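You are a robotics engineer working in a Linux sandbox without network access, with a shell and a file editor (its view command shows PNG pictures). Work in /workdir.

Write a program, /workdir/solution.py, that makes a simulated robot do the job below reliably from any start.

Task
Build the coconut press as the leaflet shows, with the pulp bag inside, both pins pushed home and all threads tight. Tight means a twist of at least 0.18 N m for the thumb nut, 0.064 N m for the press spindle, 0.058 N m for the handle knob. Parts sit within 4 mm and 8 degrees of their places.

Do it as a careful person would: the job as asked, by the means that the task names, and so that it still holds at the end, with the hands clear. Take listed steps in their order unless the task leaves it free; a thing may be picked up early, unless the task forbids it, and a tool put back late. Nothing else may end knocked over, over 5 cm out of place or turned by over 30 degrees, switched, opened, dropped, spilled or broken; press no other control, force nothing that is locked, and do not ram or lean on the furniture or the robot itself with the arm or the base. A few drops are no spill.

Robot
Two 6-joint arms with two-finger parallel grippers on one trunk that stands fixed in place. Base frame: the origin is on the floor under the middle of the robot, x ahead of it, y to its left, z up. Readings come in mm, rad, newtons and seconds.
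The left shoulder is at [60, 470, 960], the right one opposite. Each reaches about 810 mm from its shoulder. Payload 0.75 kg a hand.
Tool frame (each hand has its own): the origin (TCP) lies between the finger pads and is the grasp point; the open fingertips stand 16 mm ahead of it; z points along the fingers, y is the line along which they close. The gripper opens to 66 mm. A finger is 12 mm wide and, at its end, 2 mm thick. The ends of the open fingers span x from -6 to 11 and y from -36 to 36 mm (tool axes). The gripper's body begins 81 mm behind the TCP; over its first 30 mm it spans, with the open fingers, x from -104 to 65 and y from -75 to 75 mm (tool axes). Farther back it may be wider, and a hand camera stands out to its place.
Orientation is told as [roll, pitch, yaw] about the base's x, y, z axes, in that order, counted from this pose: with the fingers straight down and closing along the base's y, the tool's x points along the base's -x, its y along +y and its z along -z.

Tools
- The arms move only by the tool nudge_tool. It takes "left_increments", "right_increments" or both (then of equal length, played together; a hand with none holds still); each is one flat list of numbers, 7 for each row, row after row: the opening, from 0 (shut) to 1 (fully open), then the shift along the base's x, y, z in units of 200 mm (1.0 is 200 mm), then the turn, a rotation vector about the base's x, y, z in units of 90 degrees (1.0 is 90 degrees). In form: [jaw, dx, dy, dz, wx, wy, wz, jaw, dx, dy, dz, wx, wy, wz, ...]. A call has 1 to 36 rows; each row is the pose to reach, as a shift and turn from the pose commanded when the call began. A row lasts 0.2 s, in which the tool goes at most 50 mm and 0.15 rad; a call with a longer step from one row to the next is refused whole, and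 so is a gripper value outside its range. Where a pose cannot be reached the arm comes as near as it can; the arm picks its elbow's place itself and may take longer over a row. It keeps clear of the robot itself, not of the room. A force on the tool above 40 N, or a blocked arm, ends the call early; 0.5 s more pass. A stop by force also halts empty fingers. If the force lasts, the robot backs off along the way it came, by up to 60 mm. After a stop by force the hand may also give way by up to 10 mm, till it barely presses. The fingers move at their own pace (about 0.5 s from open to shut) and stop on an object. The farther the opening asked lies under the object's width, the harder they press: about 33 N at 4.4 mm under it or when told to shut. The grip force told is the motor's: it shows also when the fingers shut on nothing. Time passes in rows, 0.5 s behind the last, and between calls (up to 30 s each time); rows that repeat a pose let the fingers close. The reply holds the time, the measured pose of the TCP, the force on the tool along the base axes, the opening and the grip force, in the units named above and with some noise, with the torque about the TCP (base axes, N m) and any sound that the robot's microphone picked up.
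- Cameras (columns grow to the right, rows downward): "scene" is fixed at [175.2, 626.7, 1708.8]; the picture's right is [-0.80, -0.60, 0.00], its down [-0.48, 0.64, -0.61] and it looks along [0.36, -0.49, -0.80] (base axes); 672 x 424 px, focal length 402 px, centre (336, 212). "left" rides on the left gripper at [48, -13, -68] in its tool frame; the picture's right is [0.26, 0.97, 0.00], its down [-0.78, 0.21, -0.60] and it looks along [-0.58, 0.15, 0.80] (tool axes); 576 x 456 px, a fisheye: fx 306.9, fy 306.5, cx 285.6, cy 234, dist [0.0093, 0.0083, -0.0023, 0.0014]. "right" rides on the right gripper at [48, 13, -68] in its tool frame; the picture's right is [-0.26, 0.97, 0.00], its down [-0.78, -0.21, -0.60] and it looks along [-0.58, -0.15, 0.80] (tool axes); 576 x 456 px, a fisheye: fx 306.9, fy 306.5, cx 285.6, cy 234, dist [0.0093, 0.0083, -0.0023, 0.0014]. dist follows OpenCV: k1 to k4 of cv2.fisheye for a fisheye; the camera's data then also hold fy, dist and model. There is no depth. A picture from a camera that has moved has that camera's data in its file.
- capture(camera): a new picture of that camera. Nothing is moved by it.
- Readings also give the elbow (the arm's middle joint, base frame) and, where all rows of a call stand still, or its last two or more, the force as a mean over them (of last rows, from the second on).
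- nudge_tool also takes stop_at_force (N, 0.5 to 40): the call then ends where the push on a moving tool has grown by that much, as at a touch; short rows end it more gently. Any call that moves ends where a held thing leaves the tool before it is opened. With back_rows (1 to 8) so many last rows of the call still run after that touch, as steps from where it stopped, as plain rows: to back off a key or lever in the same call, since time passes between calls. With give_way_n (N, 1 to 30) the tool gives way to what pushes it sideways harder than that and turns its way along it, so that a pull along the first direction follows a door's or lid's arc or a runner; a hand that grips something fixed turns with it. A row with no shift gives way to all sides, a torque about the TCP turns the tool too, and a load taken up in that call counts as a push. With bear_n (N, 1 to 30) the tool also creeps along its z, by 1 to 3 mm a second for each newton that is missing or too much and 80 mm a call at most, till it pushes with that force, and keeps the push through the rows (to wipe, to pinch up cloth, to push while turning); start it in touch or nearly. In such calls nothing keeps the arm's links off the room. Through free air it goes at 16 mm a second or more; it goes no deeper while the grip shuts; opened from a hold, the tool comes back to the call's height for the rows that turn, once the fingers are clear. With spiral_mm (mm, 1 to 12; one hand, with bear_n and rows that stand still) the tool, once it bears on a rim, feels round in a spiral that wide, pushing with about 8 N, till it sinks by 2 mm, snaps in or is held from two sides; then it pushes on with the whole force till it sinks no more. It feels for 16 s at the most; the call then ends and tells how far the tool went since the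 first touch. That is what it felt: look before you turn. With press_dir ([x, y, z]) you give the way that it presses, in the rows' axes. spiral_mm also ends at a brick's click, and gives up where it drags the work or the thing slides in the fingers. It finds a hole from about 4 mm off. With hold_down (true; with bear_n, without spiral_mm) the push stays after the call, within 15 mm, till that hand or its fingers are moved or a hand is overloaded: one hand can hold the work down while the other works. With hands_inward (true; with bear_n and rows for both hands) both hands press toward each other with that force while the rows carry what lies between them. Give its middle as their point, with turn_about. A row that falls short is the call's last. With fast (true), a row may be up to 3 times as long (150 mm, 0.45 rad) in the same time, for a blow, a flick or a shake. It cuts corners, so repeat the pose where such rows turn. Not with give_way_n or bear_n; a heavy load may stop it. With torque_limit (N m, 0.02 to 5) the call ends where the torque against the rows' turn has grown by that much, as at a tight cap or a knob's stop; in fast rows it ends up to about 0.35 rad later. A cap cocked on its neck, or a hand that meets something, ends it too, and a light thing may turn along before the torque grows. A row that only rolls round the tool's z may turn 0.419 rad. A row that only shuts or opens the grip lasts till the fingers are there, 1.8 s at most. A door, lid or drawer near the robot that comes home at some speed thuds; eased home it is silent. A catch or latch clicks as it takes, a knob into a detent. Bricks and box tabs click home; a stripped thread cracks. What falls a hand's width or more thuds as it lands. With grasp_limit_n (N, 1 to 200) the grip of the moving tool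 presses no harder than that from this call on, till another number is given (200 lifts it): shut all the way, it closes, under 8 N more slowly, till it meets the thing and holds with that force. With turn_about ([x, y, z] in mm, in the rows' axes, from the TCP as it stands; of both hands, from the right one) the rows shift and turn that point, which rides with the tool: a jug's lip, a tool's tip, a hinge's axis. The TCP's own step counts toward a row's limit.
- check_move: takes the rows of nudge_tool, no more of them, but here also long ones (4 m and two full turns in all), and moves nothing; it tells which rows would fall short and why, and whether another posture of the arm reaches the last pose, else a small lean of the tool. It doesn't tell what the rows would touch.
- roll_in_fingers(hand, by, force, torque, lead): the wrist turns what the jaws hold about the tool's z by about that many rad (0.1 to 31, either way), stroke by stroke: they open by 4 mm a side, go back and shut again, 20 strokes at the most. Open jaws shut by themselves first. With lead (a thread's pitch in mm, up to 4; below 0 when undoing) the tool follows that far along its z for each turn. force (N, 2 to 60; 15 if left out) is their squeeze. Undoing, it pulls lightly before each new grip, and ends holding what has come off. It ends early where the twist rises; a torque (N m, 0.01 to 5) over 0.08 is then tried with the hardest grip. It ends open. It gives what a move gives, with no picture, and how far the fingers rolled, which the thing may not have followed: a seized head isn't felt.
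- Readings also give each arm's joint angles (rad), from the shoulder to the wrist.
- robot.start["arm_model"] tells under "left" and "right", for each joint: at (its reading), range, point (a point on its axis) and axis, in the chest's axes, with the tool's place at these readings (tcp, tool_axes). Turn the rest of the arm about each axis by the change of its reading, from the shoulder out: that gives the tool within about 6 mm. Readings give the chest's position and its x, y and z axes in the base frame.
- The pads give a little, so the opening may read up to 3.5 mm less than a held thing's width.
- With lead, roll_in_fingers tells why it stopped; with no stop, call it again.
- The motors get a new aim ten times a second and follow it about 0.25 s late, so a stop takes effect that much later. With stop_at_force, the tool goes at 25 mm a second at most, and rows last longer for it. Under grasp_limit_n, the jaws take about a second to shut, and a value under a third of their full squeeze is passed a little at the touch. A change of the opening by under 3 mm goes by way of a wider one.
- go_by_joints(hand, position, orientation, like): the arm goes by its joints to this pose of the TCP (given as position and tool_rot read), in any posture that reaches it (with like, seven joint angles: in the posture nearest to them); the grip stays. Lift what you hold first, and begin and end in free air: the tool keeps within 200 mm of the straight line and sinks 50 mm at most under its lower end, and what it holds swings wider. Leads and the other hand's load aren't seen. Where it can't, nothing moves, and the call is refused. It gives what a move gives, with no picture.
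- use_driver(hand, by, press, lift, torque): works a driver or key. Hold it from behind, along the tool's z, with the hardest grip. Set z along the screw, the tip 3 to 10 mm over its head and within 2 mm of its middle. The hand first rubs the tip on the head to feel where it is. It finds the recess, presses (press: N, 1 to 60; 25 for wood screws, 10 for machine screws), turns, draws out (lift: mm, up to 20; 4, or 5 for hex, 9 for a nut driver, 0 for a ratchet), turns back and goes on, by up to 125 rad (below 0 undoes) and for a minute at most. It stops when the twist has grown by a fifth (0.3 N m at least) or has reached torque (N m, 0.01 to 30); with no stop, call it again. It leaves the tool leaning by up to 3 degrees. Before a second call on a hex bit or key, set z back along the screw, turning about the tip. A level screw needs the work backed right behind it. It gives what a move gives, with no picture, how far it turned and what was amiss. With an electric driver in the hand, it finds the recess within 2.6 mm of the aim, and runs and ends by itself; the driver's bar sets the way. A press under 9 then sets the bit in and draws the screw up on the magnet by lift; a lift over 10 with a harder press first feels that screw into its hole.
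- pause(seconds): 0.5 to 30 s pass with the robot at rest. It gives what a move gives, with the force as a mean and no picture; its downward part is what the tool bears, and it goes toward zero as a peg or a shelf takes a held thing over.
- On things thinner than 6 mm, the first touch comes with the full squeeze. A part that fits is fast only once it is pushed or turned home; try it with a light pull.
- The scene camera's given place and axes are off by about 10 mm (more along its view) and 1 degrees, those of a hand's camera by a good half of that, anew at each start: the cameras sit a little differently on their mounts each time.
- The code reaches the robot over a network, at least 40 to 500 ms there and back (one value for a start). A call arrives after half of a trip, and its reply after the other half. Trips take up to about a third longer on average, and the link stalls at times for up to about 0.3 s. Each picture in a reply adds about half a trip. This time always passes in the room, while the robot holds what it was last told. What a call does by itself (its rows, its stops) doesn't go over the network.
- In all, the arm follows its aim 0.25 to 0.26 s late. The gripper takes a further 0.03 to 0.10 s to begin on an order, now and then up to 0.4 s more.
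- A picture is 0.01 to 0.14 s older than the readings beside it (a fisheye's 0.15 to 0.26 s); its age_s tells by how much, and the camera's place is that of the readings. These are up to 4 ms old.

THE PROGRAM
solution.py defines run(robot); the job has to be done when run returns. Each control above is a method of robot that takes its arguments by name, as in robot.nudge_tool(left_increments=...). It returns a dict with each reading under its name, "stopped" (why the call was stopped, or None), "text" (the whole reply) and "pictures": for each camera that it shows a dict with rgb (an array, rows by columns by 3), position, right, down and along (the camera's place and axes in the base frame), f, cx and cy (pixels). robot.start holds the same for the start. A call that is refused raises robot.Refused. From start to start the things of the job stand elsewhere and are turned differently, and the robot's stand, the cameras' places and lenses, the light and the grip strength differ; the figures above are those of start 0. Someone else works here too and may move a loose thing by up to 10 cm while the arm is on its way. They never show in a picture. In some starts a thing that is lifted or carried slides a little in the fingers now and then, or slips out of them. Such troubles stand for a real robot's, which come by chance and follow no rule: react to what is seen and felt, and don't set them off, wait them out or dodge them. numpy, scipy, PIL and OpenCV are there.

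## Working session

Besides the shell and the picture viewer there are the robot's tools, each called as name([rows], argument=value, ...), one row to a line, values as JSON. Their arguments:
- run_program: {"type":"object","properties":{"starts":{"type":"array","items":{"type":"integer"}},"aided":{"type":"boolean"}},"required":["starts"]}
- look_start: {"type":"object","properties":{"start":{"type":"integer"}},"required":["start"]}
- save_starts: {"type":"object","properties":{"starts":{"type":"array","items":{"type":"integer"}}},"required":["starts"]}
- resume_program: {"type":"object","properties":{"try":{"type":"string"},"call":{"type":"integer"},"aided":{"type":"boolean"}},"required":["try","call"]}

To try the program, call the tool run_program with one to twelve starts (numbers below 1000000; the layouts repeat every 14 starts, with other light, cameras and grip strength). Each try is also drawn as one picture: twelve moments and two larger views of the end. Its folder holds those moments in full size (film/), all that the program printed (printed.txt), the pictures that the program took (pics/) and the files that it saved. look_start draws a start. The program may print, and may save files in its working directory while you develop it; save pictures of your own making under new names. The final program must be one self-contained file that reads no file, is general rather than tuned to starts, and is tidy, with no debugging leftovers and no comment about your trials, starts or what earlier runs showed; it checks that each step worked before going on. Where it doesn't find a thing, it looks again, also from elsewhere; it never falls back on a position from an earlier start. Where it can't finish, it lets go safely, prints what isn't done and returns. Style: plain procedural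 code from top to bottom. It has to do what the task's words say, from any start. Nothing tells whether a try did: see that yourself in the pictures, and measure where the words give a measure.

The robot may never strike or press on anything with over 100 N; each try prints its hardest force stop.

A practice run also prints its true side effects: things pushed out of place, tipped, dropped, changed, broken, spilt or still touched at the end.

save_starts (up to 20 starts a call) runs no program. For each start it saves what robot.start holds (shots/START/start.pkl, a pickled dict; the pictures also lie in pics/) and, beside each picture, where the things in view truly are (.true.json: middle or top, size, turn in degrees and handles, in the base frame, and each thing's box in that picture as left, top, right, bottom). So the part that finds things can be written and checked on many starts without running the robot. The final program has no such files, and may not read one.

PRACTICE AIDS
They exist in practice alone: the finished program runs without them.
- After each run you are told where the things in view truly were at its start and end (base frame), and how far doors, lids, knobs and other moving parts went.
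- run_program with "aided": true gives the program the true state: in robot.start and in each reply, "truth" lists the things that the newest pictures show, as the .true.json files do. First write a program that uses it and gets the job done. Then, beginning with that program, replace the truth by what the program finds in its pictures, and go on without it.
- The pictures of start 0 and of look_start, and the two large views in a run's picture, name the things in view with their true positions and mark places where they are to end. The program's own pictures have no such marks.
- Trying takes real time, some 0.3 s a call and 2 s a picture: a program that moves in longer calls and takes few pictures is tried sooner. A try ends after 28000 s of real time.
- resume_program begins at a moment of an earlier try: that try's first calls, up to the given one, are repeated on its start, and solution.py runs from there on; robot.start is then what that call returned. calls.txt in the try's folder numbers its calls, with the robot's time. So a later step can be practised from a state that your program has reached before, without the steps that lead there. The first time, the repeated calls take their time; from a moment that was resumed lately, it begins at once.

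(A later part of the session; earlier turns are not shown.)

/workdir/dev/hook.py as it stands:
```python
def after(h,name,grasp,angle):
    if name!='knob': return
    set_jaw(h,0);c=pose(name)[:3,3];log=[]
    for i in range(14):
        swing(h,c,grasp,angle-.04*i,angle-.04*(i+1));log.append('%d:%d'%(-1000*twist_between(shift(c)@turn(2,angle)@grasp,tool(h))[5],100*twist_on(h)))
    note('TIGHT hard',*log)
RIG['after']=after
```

```bash
cd /workdir; ls; wc -l src/*.py; cd dev; ls; cat dry.py; cat D; cat harness.py; cat wrap.py; cat from
```

```text
dev
pics
runs
shots
solution.py
src
start0
  262 src/a_core.py
  130 src/b_shapes.py
  322 src/c_see.py
  161 src/d_find.py
  223 src/e_move.py
  191 src/f_survey.py
  235 src/g_hold.py
  148 src/h_fit.py
  373 src/i_build.py
 2045 total
D
D.json
D13.json
D3.json
D5.json
L
R
S
__pycache__
ba.py
boxcal.py
c.py
cal.pkl
cal13.npy
cal3.npy
cal5.npy
cam.py
carve.py
cd.pkl
ck
col.py
cp10.pkl
cp2.pkl
cp5.pkl
cp6.pkl
dims.py
dry.py
e.py
ed.py
edge.py
f.py
fing.py
fit13.pkl
fit3.pkl
fit5.pkl
fr1.py
fr2.py
fr3.py
fr4.py
fr5.py
fr6.py
from
g1.py
g10.pkl
g2.pkl
g2.py
g3.py
g4.py
g5.pkl
g5.py
g6.pkl
harness.py
hook.py
kin.py
meas.pkl
models0.py
off.py
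ortho.py
par.sh
rob0.py
sfm.py
sfm2.py
sheet.py
st0.pkl
st1.pkl
st10.pkl
st11.pkl
st12.pkl
st13.pkl
st2.pkl
st3.pkl
st4.pkl
st5.pkl
st6.pkl
st7.pkl
st8.pkl
st9.pkl
sv0.pkl
sv1.pkl
sv10.pkl
sv11.pkl
sv12.pkl
sv13.pkl
sv2.pkl
sv3.pkl
sv4.pkl
sv5.pkl
sv6.pkl
sv7.pkl
sv8.pkl
sv9.pkl
t1.py
t2.py
t3.py
t4.py
t5.py
t6.py
t7.py
t8.py
tr.py
tr_0_left.pkl
tr_0_right.pkl
tr_13_left.pkl
tr_13_right.pkl
tr_1_left.pkl
tr_1_right.pkl
tr_3_left.pkl
tr_3_right.pkl
tr_5_left.pkl
tr_5_right.pkl
tr_8_left.pkl
tr_8_right.pkl
v.py
why.py
wrap.py
wrap_resume.py
"""planner only: perfect arm, parts where the survey found them"""
from off import *
def dry(l,verbose=False):
    S=load();sv(S,l);P,F,_=pickle.load(open(f'st{l}.pkl','rb'));S.PART.update(P);S.FILTER.update(F);S.FILTER['x']*=0;log=[];S.note=lambda *a,**k:(log.append(a),verbose and print(fmt(a)))
    S.RIG.update(random=np.random.default_rng(0),swapped=bool(S.pose('base')[0,0]>0))
    for n,p in P.items():
        p['lost']=p.get('score',1)<.3 or (n.startswith('washer') and p['score']<.36);p['built']=False;p['tries']=0
        if n.startswith('column'): p['T']=S.shift((*p['T'][:2,3],750))@S.turn(2,np.pi/2)
    for h in S.HANDS: S.ARM[h].update(read=S.inverse(h,S.tool_pose((260,-430*S.SIDE[h],1050),0,0))[0],width=66,jaw=66,load=0)
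    def send(h,path,*a,**k):
        assert np.isfinite(path).all();S.ARM[h]['read']=path[-1];return True
    def jaw(h,o,f=0): S.ARM[h].update(jaw=o,width=o or sys._getframe(1).f_locals.get('width',0))
    def slide(h,goal,*a,**k): S.glide(h,goal@S.inv(S.PART[S.held(h)]['T']))
    S.send,S.set_jaw,S.snap,S.observe,S.trim,S.slide_in=send,jaw,lambda h:dict(hand=h,tool=S.tool(h)),lambda *a,**k:True,lambda *a,**k:0,slide
    def locate(n,*a):
        f=sys._getframe(1).f_locals
        if 'socket' in f: S.PART[n]['T']=S.shift(f['way'])@S.pose(n)
        if 'local' in f:
            T=S.pose(n);a=S.at(T,f['local'])+.8*f['way'];b=S.at(T,f['local']*(-.55,0,1));d=(a-b)*f['end']
            S.PART[n]['T']=S.shift(a)@S.turn(2,np.arctan2(d[1],d[0]))@S.shift(-f['local']);log.append(('drawn',))
    S.locate=locate;S.start_thread=lambda h,g:slide(h,g);S.fit=lambda *a:(0,0,np.random.rand())
    S.twist_on=lambda h:.3*(S.misfit(sys._getframe(1).f_locals['name'])[1]<.5)
    return S,log
if __name__=='__main__':
  for l in eval(sys.argv[1]):
    S,log=dry(l,len(sys.argv)>2);out=[];t0=time.time()
    for n in ['drag']*hasattr(S,'draw_base_near')+S.ORDER:
        log.clear();S.PART.get(n,{})['lost']=False
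        try:
            if n=='drag': S.draw_base_near();out.append('%s%s'%(np.int32(S.pose('base')[:2,3]),[a[1] for a in log if a[0]=='clear']));continue
            if n[-1]=='1': S.PART[n[:-1]+'2']['lost']=False;S.pair_up(n[:-2])
            S.install(n);n.split()[0] in S.THREADS and S.screw(n);out.append('D'*log.count(('drawn',))+''.join('(%s)'%a[1] for a in log if a[0]=='clear')+n[:4].strip()+n[-1:]*n[-1].isdigit()+':'+''.join('%s%.0f'%(a[3][0],a[2]) for a in log if a[0]=='PLAN')+''.join('/%s%.0f,%.0f'%(a[1][0],*a[2:]) for a in log if a[0]=='STROKE'))
        except Exception as e:
            out.append('!%s<%s>'%(n,short(e).split(' @')[-1].split()[-1] if 'Failed' in short(e) else short(e)))
            if n!='drag': S.put(n,S.seats(n)[0],S.LOOSE)
            for h in S.HANDS: S.ARM[h]['read']=S.inverse(h,S.tool_pose((260,-430*S.SIDE[h],1050),0,0))[0]
    print(l,*out,round(time.time()-t0))
bash par.sh dry.py 2>&1 | cut -c1-400 | sed -E 's/ [a-z]+[12]?:p[0-5]\b//g'
"""dev wrapper: logs calls, streams replies to calls.pkl, saves checkpoints"""
import os,sys
os.environ['OMP_NUM_THREADS']=os.environ['OPENBLAS_NUM_THREADS']='1'
import re,glob,types,pickle,time,numpy as np,cv2,traceback
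np.set_printoptions(precision=1,suppress=True,linewidth=220)
def source(): return ''.join(open(f).read() for f in sorted(glob.glob('/workdir/src/[a-y]_*.py')))
def load(path=None):
    m=types.ModuleType('sol');sys.modules['sol']=m
    if path: open(path,'w').write(source());exec(compile(source(),os.path.abspath(path),'exec'),m.__dict__)
    else:
        for f in sorted(glob.glob('/workdir/src/[a-y]_*.py')): exec(compile(open(f).read(),f,'exec'),m.__dict__)
    return m
def fmt(a): return ' '.join('%.2f'%x if isinstance(x,(float,np.floating)) else str(x) for x in a)
class Tap:
    def __init__(s,robot,S,n=0):
        s.robot=robot;s.start=robot.start;s.Refused=robot.Refused;s.f=open('calls.pkl','wb');s.n=n;open('n0','w').write(str(n));s.log=open('log.txt','w');s.t=robot.start.get('t',0);s.S=S;s.truth=robot.start.get('truth')
        s.put('start',{},robot.start);S.note=s.note
    def note(s,*a,seen=None):
        if seen:
            if not seen[3]: return
            with open('seen.pkl','ab') as f: pickle.dump((s.n,seen[1],seen[3],seen[2],seen[0]['camera'],np.float32(s.S.expected_edges(*seen[:3])[0])),f)
        print('%d %.0f'%(s.n,s.t),fmt(a),file=s.log,flush=True)
    def put(s,name,kw,r):
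        r=dict(r);r['pictures']={c:{**p,'rgb':cv2.imencode('.png',p['rgb'])[1]} for c,p in (r.get('pictures') or {}).items()}
        pickle.dump((name,kw,r),s.f);s.f.flush()
    def __getattr__(s,name):
        def call(**kw):
            r=getattr(s.robot,name)(**kw);s.n+=1;s.t=r.get('t',s.t);s.truth=r.get('truth',s.truth);s.put(name,kw,r)
            for l in r.get('text','').split('\n'):
                if not re.match(r'(stops so far|t:|left_|right_|chest|taken|(left|right) joints allow|$)',l): s.note('TEXT',l[:170])
            return r
        return call
    def checkpoint(s,tag):
        S=s.S;os.makedirs('ck',exist_ok=True);s.note('CHECKPOINT',tag,'cpu',time.process_time())
        np.save(f'ck/{s.n}.npy',key(S.RIG['reply']))
        pickle.dump(({k:v for k,v in S.RIG.items() if k not in('robot','after','check')},S.ARM,S.PART,S.FILTER),open(f'ck/{s.n}.pkl','wb'))
def restore(S,path,robot):
    for d,v in zip((S.RIG,S.ARM,S.PART,S.FILTER),pickle.load(open(path,'rb'))): d.clear();d.update(v)
    S.RIG['robot']=robot
def rundir(run): return glob.glob(f'/workdir/runs/{run}')[0]
def calls(run,decode=True):
    with open(rundir(run)+'/calls.pkl','rb') as f:
        while True:
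            try: name,kw,r=pickle.load(f)
            except Exception: return
            if decode:
                for p in r['pictures'].values(): p['rgb']=cv2.imdecode(p['rgb'],1)
            yield name,kw,r
class Replay:
    """feeds recorded replies back; moves are matched loosely, captures in order"""
    class Refused(Exception): pass
    class End(BaseException): pass
    def __init__(s,run,S,n=0):
        s.L=list(calls(run,False));s.n=n;s.start=s.get(n);S.note=lambda *a,**k:print(s.n,fmt(a))
    def get(s,n):
        r=dict(s.L[n][2]);r['pictures']={c:{**p,'rgb':cv2.imdecode(p['rgb'],1)} for c,p in r['pictures'].items()};s.truth=r.get('truth');return r
    def __getattr__(s,name):
        def call(**kw):
            s.n+=1
            if s.n>=len(s.L) or s.L[s.n][0]!=name: raise s.End(f'diverged at {s.n}: {name}')
            return s.get(s.n)
        return call
def packed(pics): return [{**{k:v for k,v in p.items() if k not in('grain','clear')},'rgb':cv2.imencode('.png',p['rgb'])[1]} for p in pics]
def unpacked(S,pics):
    for p in pics: p['rgb']=cv2.imdecode(p['rgb'],1);S.attend(p)
    return pics

def begin(robot,run=None,n=0):
    S=load('sol.py');tap=Tap(robot,S,n)
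    if run: restore(S,rundir(run)+f'/ck/{n}.pkl',tap);S.take_reply(robot.start) if 'left_width' in robot.start else 0
    else: S.start_up(tap)
    return S,tap
def stream(path):
    with open(path,'rb') as f:
        while True:
            try: yield pickle.load(f)
            except Exception: return
def short(e): return '%s: %s @ %s'%(type(e).__name__,e,' '.join('%s:%d'%(f.name,f.lineno) for f in traceback.extract_tb(e.__traceback__)[1:]))
def guarded(f):
    def run(robot):
        try: f(robot)
        except Exception as e: print(short(e))
    return run

def go(robot,upto='knob',frm=None):
    """the steps of run(), with checkpoints"""
    frm=whence(robot);S,tap=begin(robot,*(frm or ()));S.RIG['check']=tap.checkpoint
    for p in S.PART.values(): p.setdefault('tries',0)
    if os.path.exists('/workdir/dev/hook.py'): exec(open('/workdir/dev/hook.py').read(),S.__dict__)
    if not frm: S.persist(S.take_stock)
    if not S.RIG.get('drawn'): tap.checkpoint('drag');S.persist(S.draw_base_near);S.RIG['drawn']=1
    for n in S.ORDER[:S.ORDER.index(upto)+1]:
        if not S.PART[n].get('tight' if n.split()[0] in S.THREADS else 'built'):
            tap.checkpoint(n)
            if n[-1]=='1' and not S.PART[n]['built']: S.pair_up(n[:-2])
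            S.persist(S.build_in,n);S.PART[n]['tight']=True
    S.persist(S.stand_clear);tap.checkpoint('end');return S,tap

def key(r): return np.r_[r['left_position'],r['right_position'],r['left_width'],r['right_width'],100*np.array(r['right_tool_rot'])]
def whence(robot):
    """the checkpoint whose readings are nearest to robot.start"""
    if robot.start.get('t',1)<0.5: return None
    if 'left_position' not in robot.start: return eval(open('/workdir/dev/ck').read())
    fs=glob.glob('/workdir/runs/*/ck/*.npy');k=key(robot.start);f=min(sorted(fs),key=lambda f:np.linalg.norm(np.load(f)-k))
    return f.split('/')[-3],int(os.path.basename(f)[:-4])
import sys; sys.path.insert(0,'/workdir/dev')
from harness import *
@guarded
def run(robot): go(robot,*eval(open('/workdir/dev/from').read()))
'knob',
```

```bash
cd /workdir/src; cat a_core.py b_shapes.py
```

```text
"""Build the coconut press with two arms, guided by the two hand cameras.

Lengths are in mm, angles in rad, poses are 4 x 4 matrices. The arms are read with an error of some degrees, so one
Kalman filter keeps the errors of both arms and the poses of all parts, fed by fitting edge models to the pictures.
"""
import cv2
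import numpy as np
from scipy.spatial.transform import Rotation

HANDS = ('left', 'right')
OTHER = {'left': 'right', 'right': 'left'}
SIDE = {'left': -1, 'right': 1}
SHOULDER = {'left': np.array([60., 470, 960]), 'right': np.array([60., -470, 960])}
ELBOW_OFFSET, LINK, WRIST_TO_TCP, FULL_OPEN = 59.55, 300., 199.74, 66.
JOINT_LOW = np.array([-0.9, -1.3, 0.2, -2.3, 0.22, -2.9])
JOINT_HIGH = np.array([1.7, 1.21, 2.85, 2.3, 2.08, 2.9])
JOINT_STIFFNESS = np.array([200., 265, 227, 78, 37, 10.4]) * 1000
JOINT_PLAY = np.array([1., 0.8, 1, 1.5, 1.5, 2]) / 1000
JOINT_FRICTION = np.array([2.4, 6.5, 6, 2.4, 3.2, 2.8]) / 1000
SAG = np.array([[0, 54, 0, 0, 0, 0], [0, 46.5, 18.5, 0, 0, 0], [0, 22, 9, 41, 23.5, 0]]) / 1e6
LEARN_LIMIT = np.array([[1, 6, 3, 1, 1, 1], [1.5, 6, 3, 1, 1, 1]]) / 1000
REACH = 597.
PAD = np.array([3., 0, 9])
TABLE = 740.
DEG = np.pi / 180
UP = np.array([0., 0, 1])
inv, norm = np.linalg.inv, np.linalg.norm

RIG = {}
ARM = {}
PART = {}
FILTER = {}


class Failed(Exception):
    """A step did not work."""


def note(*words, seen=None):  #DEV
    pass  #DEV


# ---------------------------------------------------------------- poses and kinematics

def shift(v):
    v = np.asarray(v, float)
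    T = np.tile(np.eye(4), v.shape[:-1] + (1, 1))
    T[..., :3, 3] = v
    return T


def turn(axis, angle):
    angle = np.asarray(angle, float)
    T = np.tile(np.eye(4), angle.shape + (1, 1))
    i, j = (axis + 1) % 3, (axis + 2) % 3
    T[..., i, i] = T[..., j, j] = np.cos(angle)
    T[..., j, i] = np.sin(angle)
    T[..., i, j] = -T[..., j, i]
    return T


def spin(vector):
    T = np.eye(4)
    T[:3, :3] = cv2.Rodrigues(np.array(vector, float))[0]
    return T


def apply(T, points):
    """Points (n x 3) carried by one pose or by a stack of poses."""
    return points @ np.swapaxes(T[..., :3, :3], -1, -2) + T[..., None, :3, 3]


def at(T, point):
    return T[..., :3, :3] @ np.asarray(point, float) + T[..., :3, 3]


def twisted(T, twist):
    """The pose shifted by twist[:3] and turned about its own origin by twist[3:]."""
    out = spin(twist[3:]) @ T
    out[:3, 3] = T[:3, 3] + twist[:3]
    return out


def twist_between(A, B):
    return np.r_[B[:3, 3] - A[:3, 3], Rotation.from_matrix(B[:3, :3] @ A[:3, :3].T).as_rotvec()]


def lever(offset):
    """Matrix that turns a twist about one point into the same twist about a point that far off."""
    M = np.eye(6)
    M[:3, 3:] = np.cross(np.eye(3), offset).T
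    return M


def tool_pose(point, heading, tilt, roll=0.):
    """Fingers down, then leant by tilt so that they point toward heading."""
    return shift(point) @ turn(2, heading) @ turn(1, -np.asarray(tilt)) @ turn(2, roll) @ turn(1, np.pi)


def frames(h, q):
    """The frames of the six joints and of the tool."""
    s = SIDE[h]
    out = [shift(SHOULDER[h]) @ turn(2, s * q[..., 0])]
    out.append(out[-1] @ turn(1, q[..., 1]))
    out.append(out[-1] @ shift((ELBOW_OFFSET, 0, LINK)) @ turn(1, q[..., 2] - np.pi / 2))
    out.append(out[-1] @ shift((LINK, 0, 0)) @ turn(0, s * q[..., 3]))
    out.append(out[-1] @ turn(1, q[..., 4]))
    out.append(out[-1] @ turn(0, s * q[..., 5]))
    out.append(out[-1] @ shift((WRIST_TO_TCP, 0, 0)) @ turn(1, np.pi / 2))
    return out


def forward(h, q):
    return frames(h, q)[6]


def inverse(h, T):
    """Joint angles for tool poses, and how far the wrist then is from the shoulder."""
    wrist = T[..., :3, 3] - WRIST_TO_TCP * T[..., :3, 2] - SHOULDER[h]
    far, upper, crook = norm(wrist, axis=-1), np.hypot(ELBOW_OFFSET, LINK), np.arctan2(ELBOW_OFFSET, LINK)
    waist = np.arctan2(wrist[..., 1], wrist[..., 0])
    bend = np.arccos(np.clip((far ** 2 - upper ** 2 - LINK ** 2) / (2 * upper * LINK), -1, 1))
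    shoulder = np.arccos(wrist[..., 2] / far) - np.arctan2(LINK * np.sin(bend), upper + LINK * np.cos(bend)) - crook
    M = turn(1, np.pi / 2 - shoulder - bend - crook) @ turn(2, -waist) @ T @ turn(1, -np.pi / 2)
    s = SIDE[h]
    return np.stack([s * waist, shoulder, bend + crook, s * np.arctan2(M[..., 1, 0], -M[..., 2, 0]),
                     np.arccos(np.clip(M[..., 0, 0], -1, 1)), s * np.arctan2(M[..., 0, 1], M[..., 0, 2])], -1), far


def jacobian(h, q, point):
    """Twist of the hand about the point, per joint angle."""
    F = frames(h, q)
    s = SIDE[h]
    axes = np.array([s * F[0][:3, 2], F[1][:3, 1], F[2][:3, 1], s * F[3][:3, 0], F[4][:3, 1], s * F[5][:3, 0]])
    return np.r_[np.cross(axes, point - np.array([T[:3, 3] for T in F[:6]])).T, axes.T]


# ---------------------------------------------------------------- talking to the robot

def take_reply(reply):
    """Keep a reply; the coarse joint readings are refined by the finer reading of the tool's pose."""
    RIG['reply'] = reply
    for h in HANDS:
        q = np.delete(reply[h + '_joint angles'], 2)
        read = shift(reply[h + '_position']) @ turn(1, np.pi)
        read[:3, :3] = Rotation.from_euler('xyz', reply[h + '_tool_rot']).as_matrix() @ read[:3, :3]
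        T = forward(h, q)
        weight = np.repeat([10., 2000], 3)
        rows = np.r_[jacobian(h, q, T[:3, 3]) * weight[:, None], 1600 * np.eye(6)]
        q = q + np.linalg.lstsq(rows, np.r_[twist_between(T, read) * weight, np.zeros(6)], rcond=None)[0]
        ARM[h].update(read=q, width=reply[h + '_width'])


def joint_error(h):
    """What the true joint angles have beyond their readings."""
    x = FILTER['x'][ARM[h]['slot']]
    return x[6:12] + x[12:]


def joints(h):
    return ARM[h]['read'] + joint_error(h)


def tool(h):
    return forward(h, joints(h))


def lead(h, q, way):
    """How far the command must be ahead of joints that move in the given directions, against sag and friction."""
    F = frames(h, q)
    arms = np.diff([jacobian(h, q, F[k][:3, 3])[2] for k in (2, 3, 6)], axis=0, prepend=0)
    sag = (SAG * arms).sum(0) + ARM[h]['load'] * arms.sum(0) / JOINT_STIFFNESS
    friction = JOINT_FRICTION + (0, 0.53 * abs(sag[1]), 0, 0, 0, 0)
    learnt = ARM[h]['learnt']
    return learnt[0] + sag + way * (friction + learnt[1])


def renew_command(h, rise=0.):
    """Rows count from the last command, which is not read back: replace it by one that is known exactly."""
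    q = ARM[h]['read']
    T = shift(rise * UP) @ forward(h, q + lead(h, q, 0))
    angles = Rotation.from_matrix((T @ turn(1, np.pi))[:3, :3]).as_euler('xyz')
    try:
        take_reply(RIG['robot'].go_by_joints(hand=h, position=T[:3, 3].tolist(), orientation=angles.tolist()))
    except RIG['robot'].Refused:
        note('REFUSED renew')  #DEV
        T = forward(h, q)
    ARM[h]['command'] = T


def play(h, commands, **limits):
    """Send joint commands, one a row. Tells whether they ran to their end."""
    arm = ARM[h]
    poses = [arm['command']]
    for T in forward(h, np.array(commands)):
        last, gap = poses[-1], twist_between(poses[-1], T)
        count = int(max(norm(gap[:3]) / 49, norm(gap[3:]) / 0.148)) + 1
        poses += [twisted(last, gap * (i + 1) / count) for i in range(count)]
    for first in range(1, len(poses), 36):
        batch = poses[first:first + 36]
        rows = [np.r_[arm['jaw'] / FULL_OPEN, twist_between(arm['command'], T) / np.repeat([200, np.pi / 2], 3)]
                for T in batch]
        take_reply(RIG['robot'].nudge_tool(**{h + '_increments': np.ravel(rows).tolist()}, **limits))
        arm['command'] = batch[-1]
        if RIG['reply']['stopped'] or 'out of reach' in RIG['reply']['text']:
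            note('STOPPED', RIG['reply']['stopped'], [l for l in RIG['reply']['text'].split('\n') if 'reach' in l])  #DEV
            slipped = held(h) and 'left the tool' in str(RIG['reply']['stopped'])
            renew_command(h)
            if slipped:
                lose(held(h))
            return False
    return True


def send(h, path, learn=0., **limits):
    """Go through true joint angles, one a row, and end with no strain on the joints."""
    arm = ARM[h]
    path = np.vstack([arm['read'], path - joint_error(h)])
    ways = [np.zeros(6)]
    for step in np.diff(path, axis=0):
        ways.append(np.clip(ways[-1] + step / 0.0008, -1, 1))
    commands = [q + lead(h, q, way) for q, way in zip(path, ways[1:2] + ways[1:])]
    if not play(h, commands + [commands[-1], path[-1] + lead(h, path[-1], 0)], **limits):
        return False
    miss = learn * np.clip(path[-1] - arm['read'], -0.008, 0.008) * (np.abs(ways[-1]) > 0.99)
    arm['learnt'] = np.clip(arm['learnt'] + np.array([miss, miss * ways[-1]]) / 2, -LEARN_LIMIT, LEARN_LIMIT)
    return True


def joint_line(h, start, end, pace=1.):
    """Joint angles from start to end, one a row, easing in and out."""
    probe = forward(h, np.linspace(start, end, 9))
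    steps = np.array([twist_between(A, B) for A, B in zip(probe, probe[1:])])
    rows = 8 * max(norm(steps[:, :3], axis=1).max() / 44, norm(steps[:, 3:], axis=1).max() / 0.138) / pace
    weights = np.r_[0.5, np.ones(int(rows)), 0.5, 0.15]
    return start + np.outer(np.cumsum(weights) / weights.sum(), end - start)


def set_jaw(h, opening, force=200):
    """Open or shut the fingers; the arm keeps its command."""
    if opening and ARM[h]['jaw'] == min(opening, FULL_OPEN):
        return
    ARM[h]['jaw'] = min(opening, FULL_OPEN)
    rows = [ARM[h]['jaw'] / FULL_OPEN, 0, 0, 0, 0, 0, 0] * 2
    take_reply(RIG['robot'].nudge_tool(**{h + '_increments': rows}, grasp_limit_n=force))


def start_up(robot):
    """Set up the state, and give each arm a command that is known exactly."""
    cv2.setNumThreads(1)
    RIG.update(robot=robot, random=np.random.default_rng(0))
    PART.clear()
    spread = np.tile(np.r_[4, 4, 6, [0.01] * 3, [0.014] * 3, [0.04] * 3, JOINT_PLAY], 2)
    FILTER.update(x=np.zeros(36), cov=np.diag(spread ** 2))
    for k, h in enumerate(HANDS):
        ARM[h] = dict(slot=np.arange(18) + 18 * k, jaw=FULL_OPEN, learnt=np.zeros((2, 6)), seen_from=np.zeros(6),
                      gain=np.ones(3), load=0.)
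    take_reply(robot.start)
    for h in HANDS:
        renew_command(h, 3)


# ---------------------------------------------------------------- shapes of the parts
# An edge sample is a row of point, direction and radius (not zero for the outline of a cylinder).
# A solid is a row of roundness, centre x and y, two sizes (half sides, or inner and outer radius), bottom and top.

def ring(r, z, centre=(0, 0), n=40, arc=(0, 360)):
    a = DEG * (arc[0] + (arc[1] - arc[0]) * (np.arange(n) + 0.5) / n)
    return np.c_[centre[0] + r * np.cos(a), centre[1] + r * np.sin(a), z + 0 * a, -np.sin(a), np.cos(a), 0 * a, 0 * a]


def line(a, b, n=8, r=0.):
    along = np.subtract(b, a) / norm(np.subtract(b, a))
    return np.c_[np.linspace(a, b, n + 2)[1:-1], np.tile(along, (n, 1)), np.full(n, r)]


def flanks(r, z0, z1, n=6):
    return np.r_[line((0, 0, z0), (0, 0, z1), n, r), line((0, 0, z0), (0, 0, z1), n, -r)]


def oblong(hx, hy, z, centre=(0, 0), n=(5, 5)):
    corner = [(centre[0] + a * hx, centre[1] + b * hy, z) for a, b in ((-1, -1), (1, -1), (1, 1), (-1, 1))]
    return np.vstack([line(corner[i], corner[(i + 1) % 4], n[i % 2]) for i in range(4)])


def uprights(hx, hy, z0, z1, centre=(0, 0), n=6):
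    corners = [(centre[0] + a * hx, centre[1] + b * hy) for a in (-1, 1) for b in (-1, 1)]
    return np.vstack([line((*c, z0), (*c, z1), n) for c in corners])


def cross_hole(r, x, y, z):
    return ring(r, y, (x, z), 14)[:, [0, 2, 1, 3, 5, 4, 6]]


def tube(inner, outer, z0, z1, centre=(0, 0)):
    return 1, *centre, inner, outer, z0, z1


def box(hx, hy, z0, z1, centre=(0, 0)):
    return 0, *centre, hx, hy, z0, z1


def shape(edges, solids, colour=None, paint=(), level=0., turns=0):
    """paint: points of the given colour. level: height of the clearest edges. turns: half turns that look unlike."""
    solids = np.array(solids, float).reshape(-1, 7)
    paint = np.vstack(paint)[:, :3] if colour else None
    edges = np.vstack(edges)
    return dict(edges=edges, solids=solids, colour=colour, paint=paint, level=level, turns=turns,
                radius=norm(edges[:, :3], axis=1).max() + 5)


SOCKETS = ((-95, 33), (95, 33))
MIDDLE, CUP_RING, RACK = (0, 33), (0, -63), (70, -30)
SHAPES = {
    'board': shape([oblong(160, 140, 10, n=(36, 36))], [box(160, 140, 0, 10)],
                   'wood', [oblong(150, 130, 10), oblong(120, 100, 10)], 10, 1),
    'rack': shape([oblong(160, 140, 10, n=(36, 36)), oblong(18, 95, 32.4, RACK, (4, 14))],
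                  [box(160, 140, 0, 10), box(18, 95, 0, 32.4, RACK)]
                  + [box(18, 4, 0, 18, (135, y)) for y in (70, -70)] + [box(15, 4, 0, 18, (5, y)) for y in (-30, -100)]
                  + [box(10, 8, 0, 29, (-92, y)) for y in (0, -56)],
                  'wood', [oblong(150, 130, 10), oblong(120, 100, 10)], 10, 2),
    'leaflet': shape([line((0, -210, 0), (0, 210, 0), 40), line((0, -210, 0), (0, -210, 200), 20),
                      line((0, 210, 0), (0, 210, 200), 20)], [box(10, 210, 0, 300, (10, 0))],
                     'white', [line((0, -210, 5), (0, 210, 5), 40)], 0, 2),
    'unknown': shape([oblong(90, 100, 190)], [box(90, 100, 0, 190)]),
    'base': shape([oblong(110.2, 97.2, z, n=(16, 16)) + (0, 0, 0, 0, 0, 0, r) for z in (1.5, 8.5) for r in (-1.5, 1.5)]
                  + [ring(r, z, MIDDLE, 36, (-72, 252)) for r, z in ((62, 68.4), (60.4, 68.4), (60.4, 63))]
                  + [ring(r, z, MIDDLE, 24) for r, z in ((61.8, 53.2), (39.7, 20.9), (49.9, 10))]
                  + [ring(r, 12, CUP_RING, 20) for r in (27.8, 26.2)]
                  + [e for c in SOCKETS for e in (
                      oblong(14.9, 14.9, 59.4, c, (7, 7)), oblong(14.9, 14.9, 10, c), oblong(7.5, 7.5, 59.4, c),
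                      uprights(14.9, 14.9, 10, 59, c), cross_hole(3.5, c[0], 18.1, 45.8))],
                  [box(111.6, 98.6, 1.5, 8.5), box(110.2, 97.2, 0, 10), tube(0, 61.8, 53.2, 63, MIDDLE),
                   tube(60.4, 62, 62, 68.4, MIDDLE), tube(0, 39.7, 0, 58, MIDDLE)] + [box(14.9, 14.9, 0, 59.4, c) for c in SOCKETS],
                  'green', [oblong(100, 88, 10), ring(40, 63, MIDDLE, 8)], 10, 2),
    'column': shape([uprights(7, 7, 3, 139, n=16), oblong(7, 7, 139), oblong(7, 7, 2.5), flanks(3.8, 139, 177, 14),
                     ring(3.2, 179, n=14), ring(3.8, 157, n=10), cross_hole(3.2, 0, -7, 25.4), cross_hole(3.2, 0, 7, 25.4)],
                    [box(7, 7, 2.5, 139), tube(0, 3.7, 139, 178)], 'steel', [oblong(5.5, 5.5, 139)], 139, 1),
    'pin': shape([flanks(7.9, 39, 59, 8), flanks(2.8, 8, 36, 12), flanks(2.3, 3, 5, 2), ring(6.8, 61, n=24), ring(6.2, 37, n=24),
                  ring(0.8, 0, n=6)], [tube(0, 7.8, 38.5, 59.5), tube(0, 6.2, 37, 61), tube(0, 2.7, 8, 40)],
                 'red', [ring(8, 45, n=10), ring(8, 55, n=10)], 12, 2),
    'cup': shape([ring(27.5, 32.5), ring(25.8, 32.5), ring(23.9, 2, n=20), ring(24.8, 0, n=20)],
                 [tube(25.8, 27.3, 28, 32), tube(24.4, 25.6, 6, 28), tube(0, 24, 0, 2)], 'steel',
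                 [ring(26.3, 32, n=12), ring(12, 2, n=8)], 32),
    'sieve': shape([ring(28.3, 25.3), ring(25.1, 25.3), ring(28.3, 9.9), flanks(28.3, 10, 25, 4)],
                   [tube(25.1, 28.2, 9.9, 25), tube(0, 18, 0, 9)], 'red', [ring(26.5, 25, n=16)], 25),
    'pan': shape([ring(r, z, n=n, arc=(-78, 258)) for r, z, n in ((58.3, 18, 56), (56.9, 18, 56), (56.9, 1.8, 28), (58.3, 0.5, 28))]
                 + [line((x, -58, 13.2), (x, -86, 13.2), 12) for x in (-11.5, 11.5)] + [line((-9, -86, 2), (9, -86, 2))],
                 [tube(56.9, 58.3, 0.5, 18), tube(0, 57, 0.5, 1.8), box(11.5, 14, 0, 2, (0, -72))]
                 + [box(0.7, 14, 0, 13.2, (x, -72)) for x in (-10.8, 10.8)],
                 'steel', [ring(40, 2, n=12), line((0, -58, 3), (0, -86, 3), 6)], 18, 2),
    'dish': shape([ring(52.3, 26, n=56), ring(51.2, 26, n=56), ring(51.2, 3.8), ring(52.3, 0)],
                  [tube(51.2, 52.3, 0, 26), tube(0, 52, 0, 3.8)], 'brass', [ring(51.2, 20, n=20), ring(52.3, 20, n=20)], 26),
    'barrel': shape([ring(47.3, 70, n=56), ring(45.6, 70, n=56), ring(45.6, 0, n=28), ring(47.3, 0, n=28),
                     flanks(47.3, 0, 70)], [tube(45.6, 47.3, 0, 70)], 'steel', [ring(46.5, 70, n=24)], 70),
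    'bag': shape([ring(39.5, 33), flanks(40, 5, 32), ring(38, 1), ring(8.5, 54, n=16), ring(7.6, 44.3, n=16), flanks(7.8, 41, 48, 4)],
                 [tube(0, 39.5, 3, 33), tube(0, 33, 0, 38), tube(0, 7.6, 0, 54)],
                 'white', [ring(30, 39, n=12), ring(18, 40, n=8)], 32),
    'disc': shape([ring(42.1, 7.2), ring(42.1, 0, n=24), ring(15.3, 40, n=28), ring(16, 7.2, n=16), flanks(16, 7, 39)],
                  [tube(0, 42.1, 0, 7.2), tube(0, 15.9, 0, 39.3)], 'steel', [ring(34, 7.2, n=12), ring(8, 40, n=6)], 7),
    'bar': shape([oblong(111, 15, 18, n=(26, 6)), oblong(111, 15, 0, n=(16, 4)), uprights(111, 15, 0, 18, n=3),
                  ring(4.2, 18, (-95, 0), 14), ring(4.2, 18, (95, 0), 14), ring(7, 18, n=20)],
                 [box(111, 15, 0, 18)], 'green', [oblong(104, 10, 18, n=(10, 1))], 18, 1),
    'washer': shape([ring(10.8, 6, n=28), ring(4, 6, n=14), ring(10.8, 0, n=20)], [tube(0, 10.8, 0, 6)],
                    'steel', [ring(7.5, 6, n=10)], 6),
    'nut': shape([ring(13.7, 14, n=32), ring(3.9, 14, n=12), ring(13.7, 0, n=28), flanks(13.7, 0, 14, 3)],
                 [tube(0, 13.7, 0, 14)], 'brass', [ring(9, 14, n=10)], 14),
    'spindle': shape([flanks(6.9, 3, 46, 12), ring(13, 46.3, n=32), ring(13, 61.3, n=32), flanks(13, 46, 61.3),
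                      flanks(2.5, 74, 84, 5), ring(2, 84.5, n=6)],
                     [tube(0, 6.8, 0, 47), tube(0, 13, 46.3, 61.3), tube(0, 4.8, 61, 73.5), tube(0, 2.4, 73, 84.5)],
                     'steel', [ring(10, 61.5, n=10)], 62),
    'square': shape([uprights(4.8, 4.8, 61.5, 73.5, n=8), oblong(4.8, 4.8, 73.5, n=(7, 7)), oblong(4.8, 4.8, 61.6, n=(7, 7))],
                    [box(4.8, 4.8, 61, 73.5)]),
    'handle': shape([e for z in (0.3, 11.7) for s in (-1, 1) for e in (
        line((15, 7.1 * s, z), (60, 7.1 * s, z)), line((-15, 7.1 * s, z), (-60, 7.1 * s, z)),
        line((59.8 * s, -7, z), (59.8 * s, 7, z), 4))] + [oblong(13.8, 11.7, 12), oblong(13.8, 11.7, 0), oblong(5.4, 5.4, 12, n=(4, 4))],
                    [box(59.8, 7.1, 0.3, 11.7), box(13.8, 11.7, 0, 12)], 'black',
                    [line((15, 0, 12), (60, 0, 12)), line((-15, 0, 12), (-60, 0, 12))], 12, 1),
    'knob': shape([ring(11.5, 16, n=32), ring(12, 0, n=28), flanks(12, 0, 15)], [tube(0, 12, 0, 14.5), tube(0, 10, 0, 16)],
                  'red', [ring(8, 17, n=10), ring(3, 17, n=4)], 15),
}


def finger_edges(width):
    sides = []
    for s in (-1, 1):
        y = s * (width / 2 + np.array([1.9, 13.23, 0, 5.53]))
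        sides += [line((7.97, y[0], 16), (13.19, y[1], -10), 14), line((-1.81, y[2], 16), (-22, y[3], -40), 20),
                  line((7, y[2], 16), (-0.8, y[2], 16), 6)]
    return np.vstack(sides)
```

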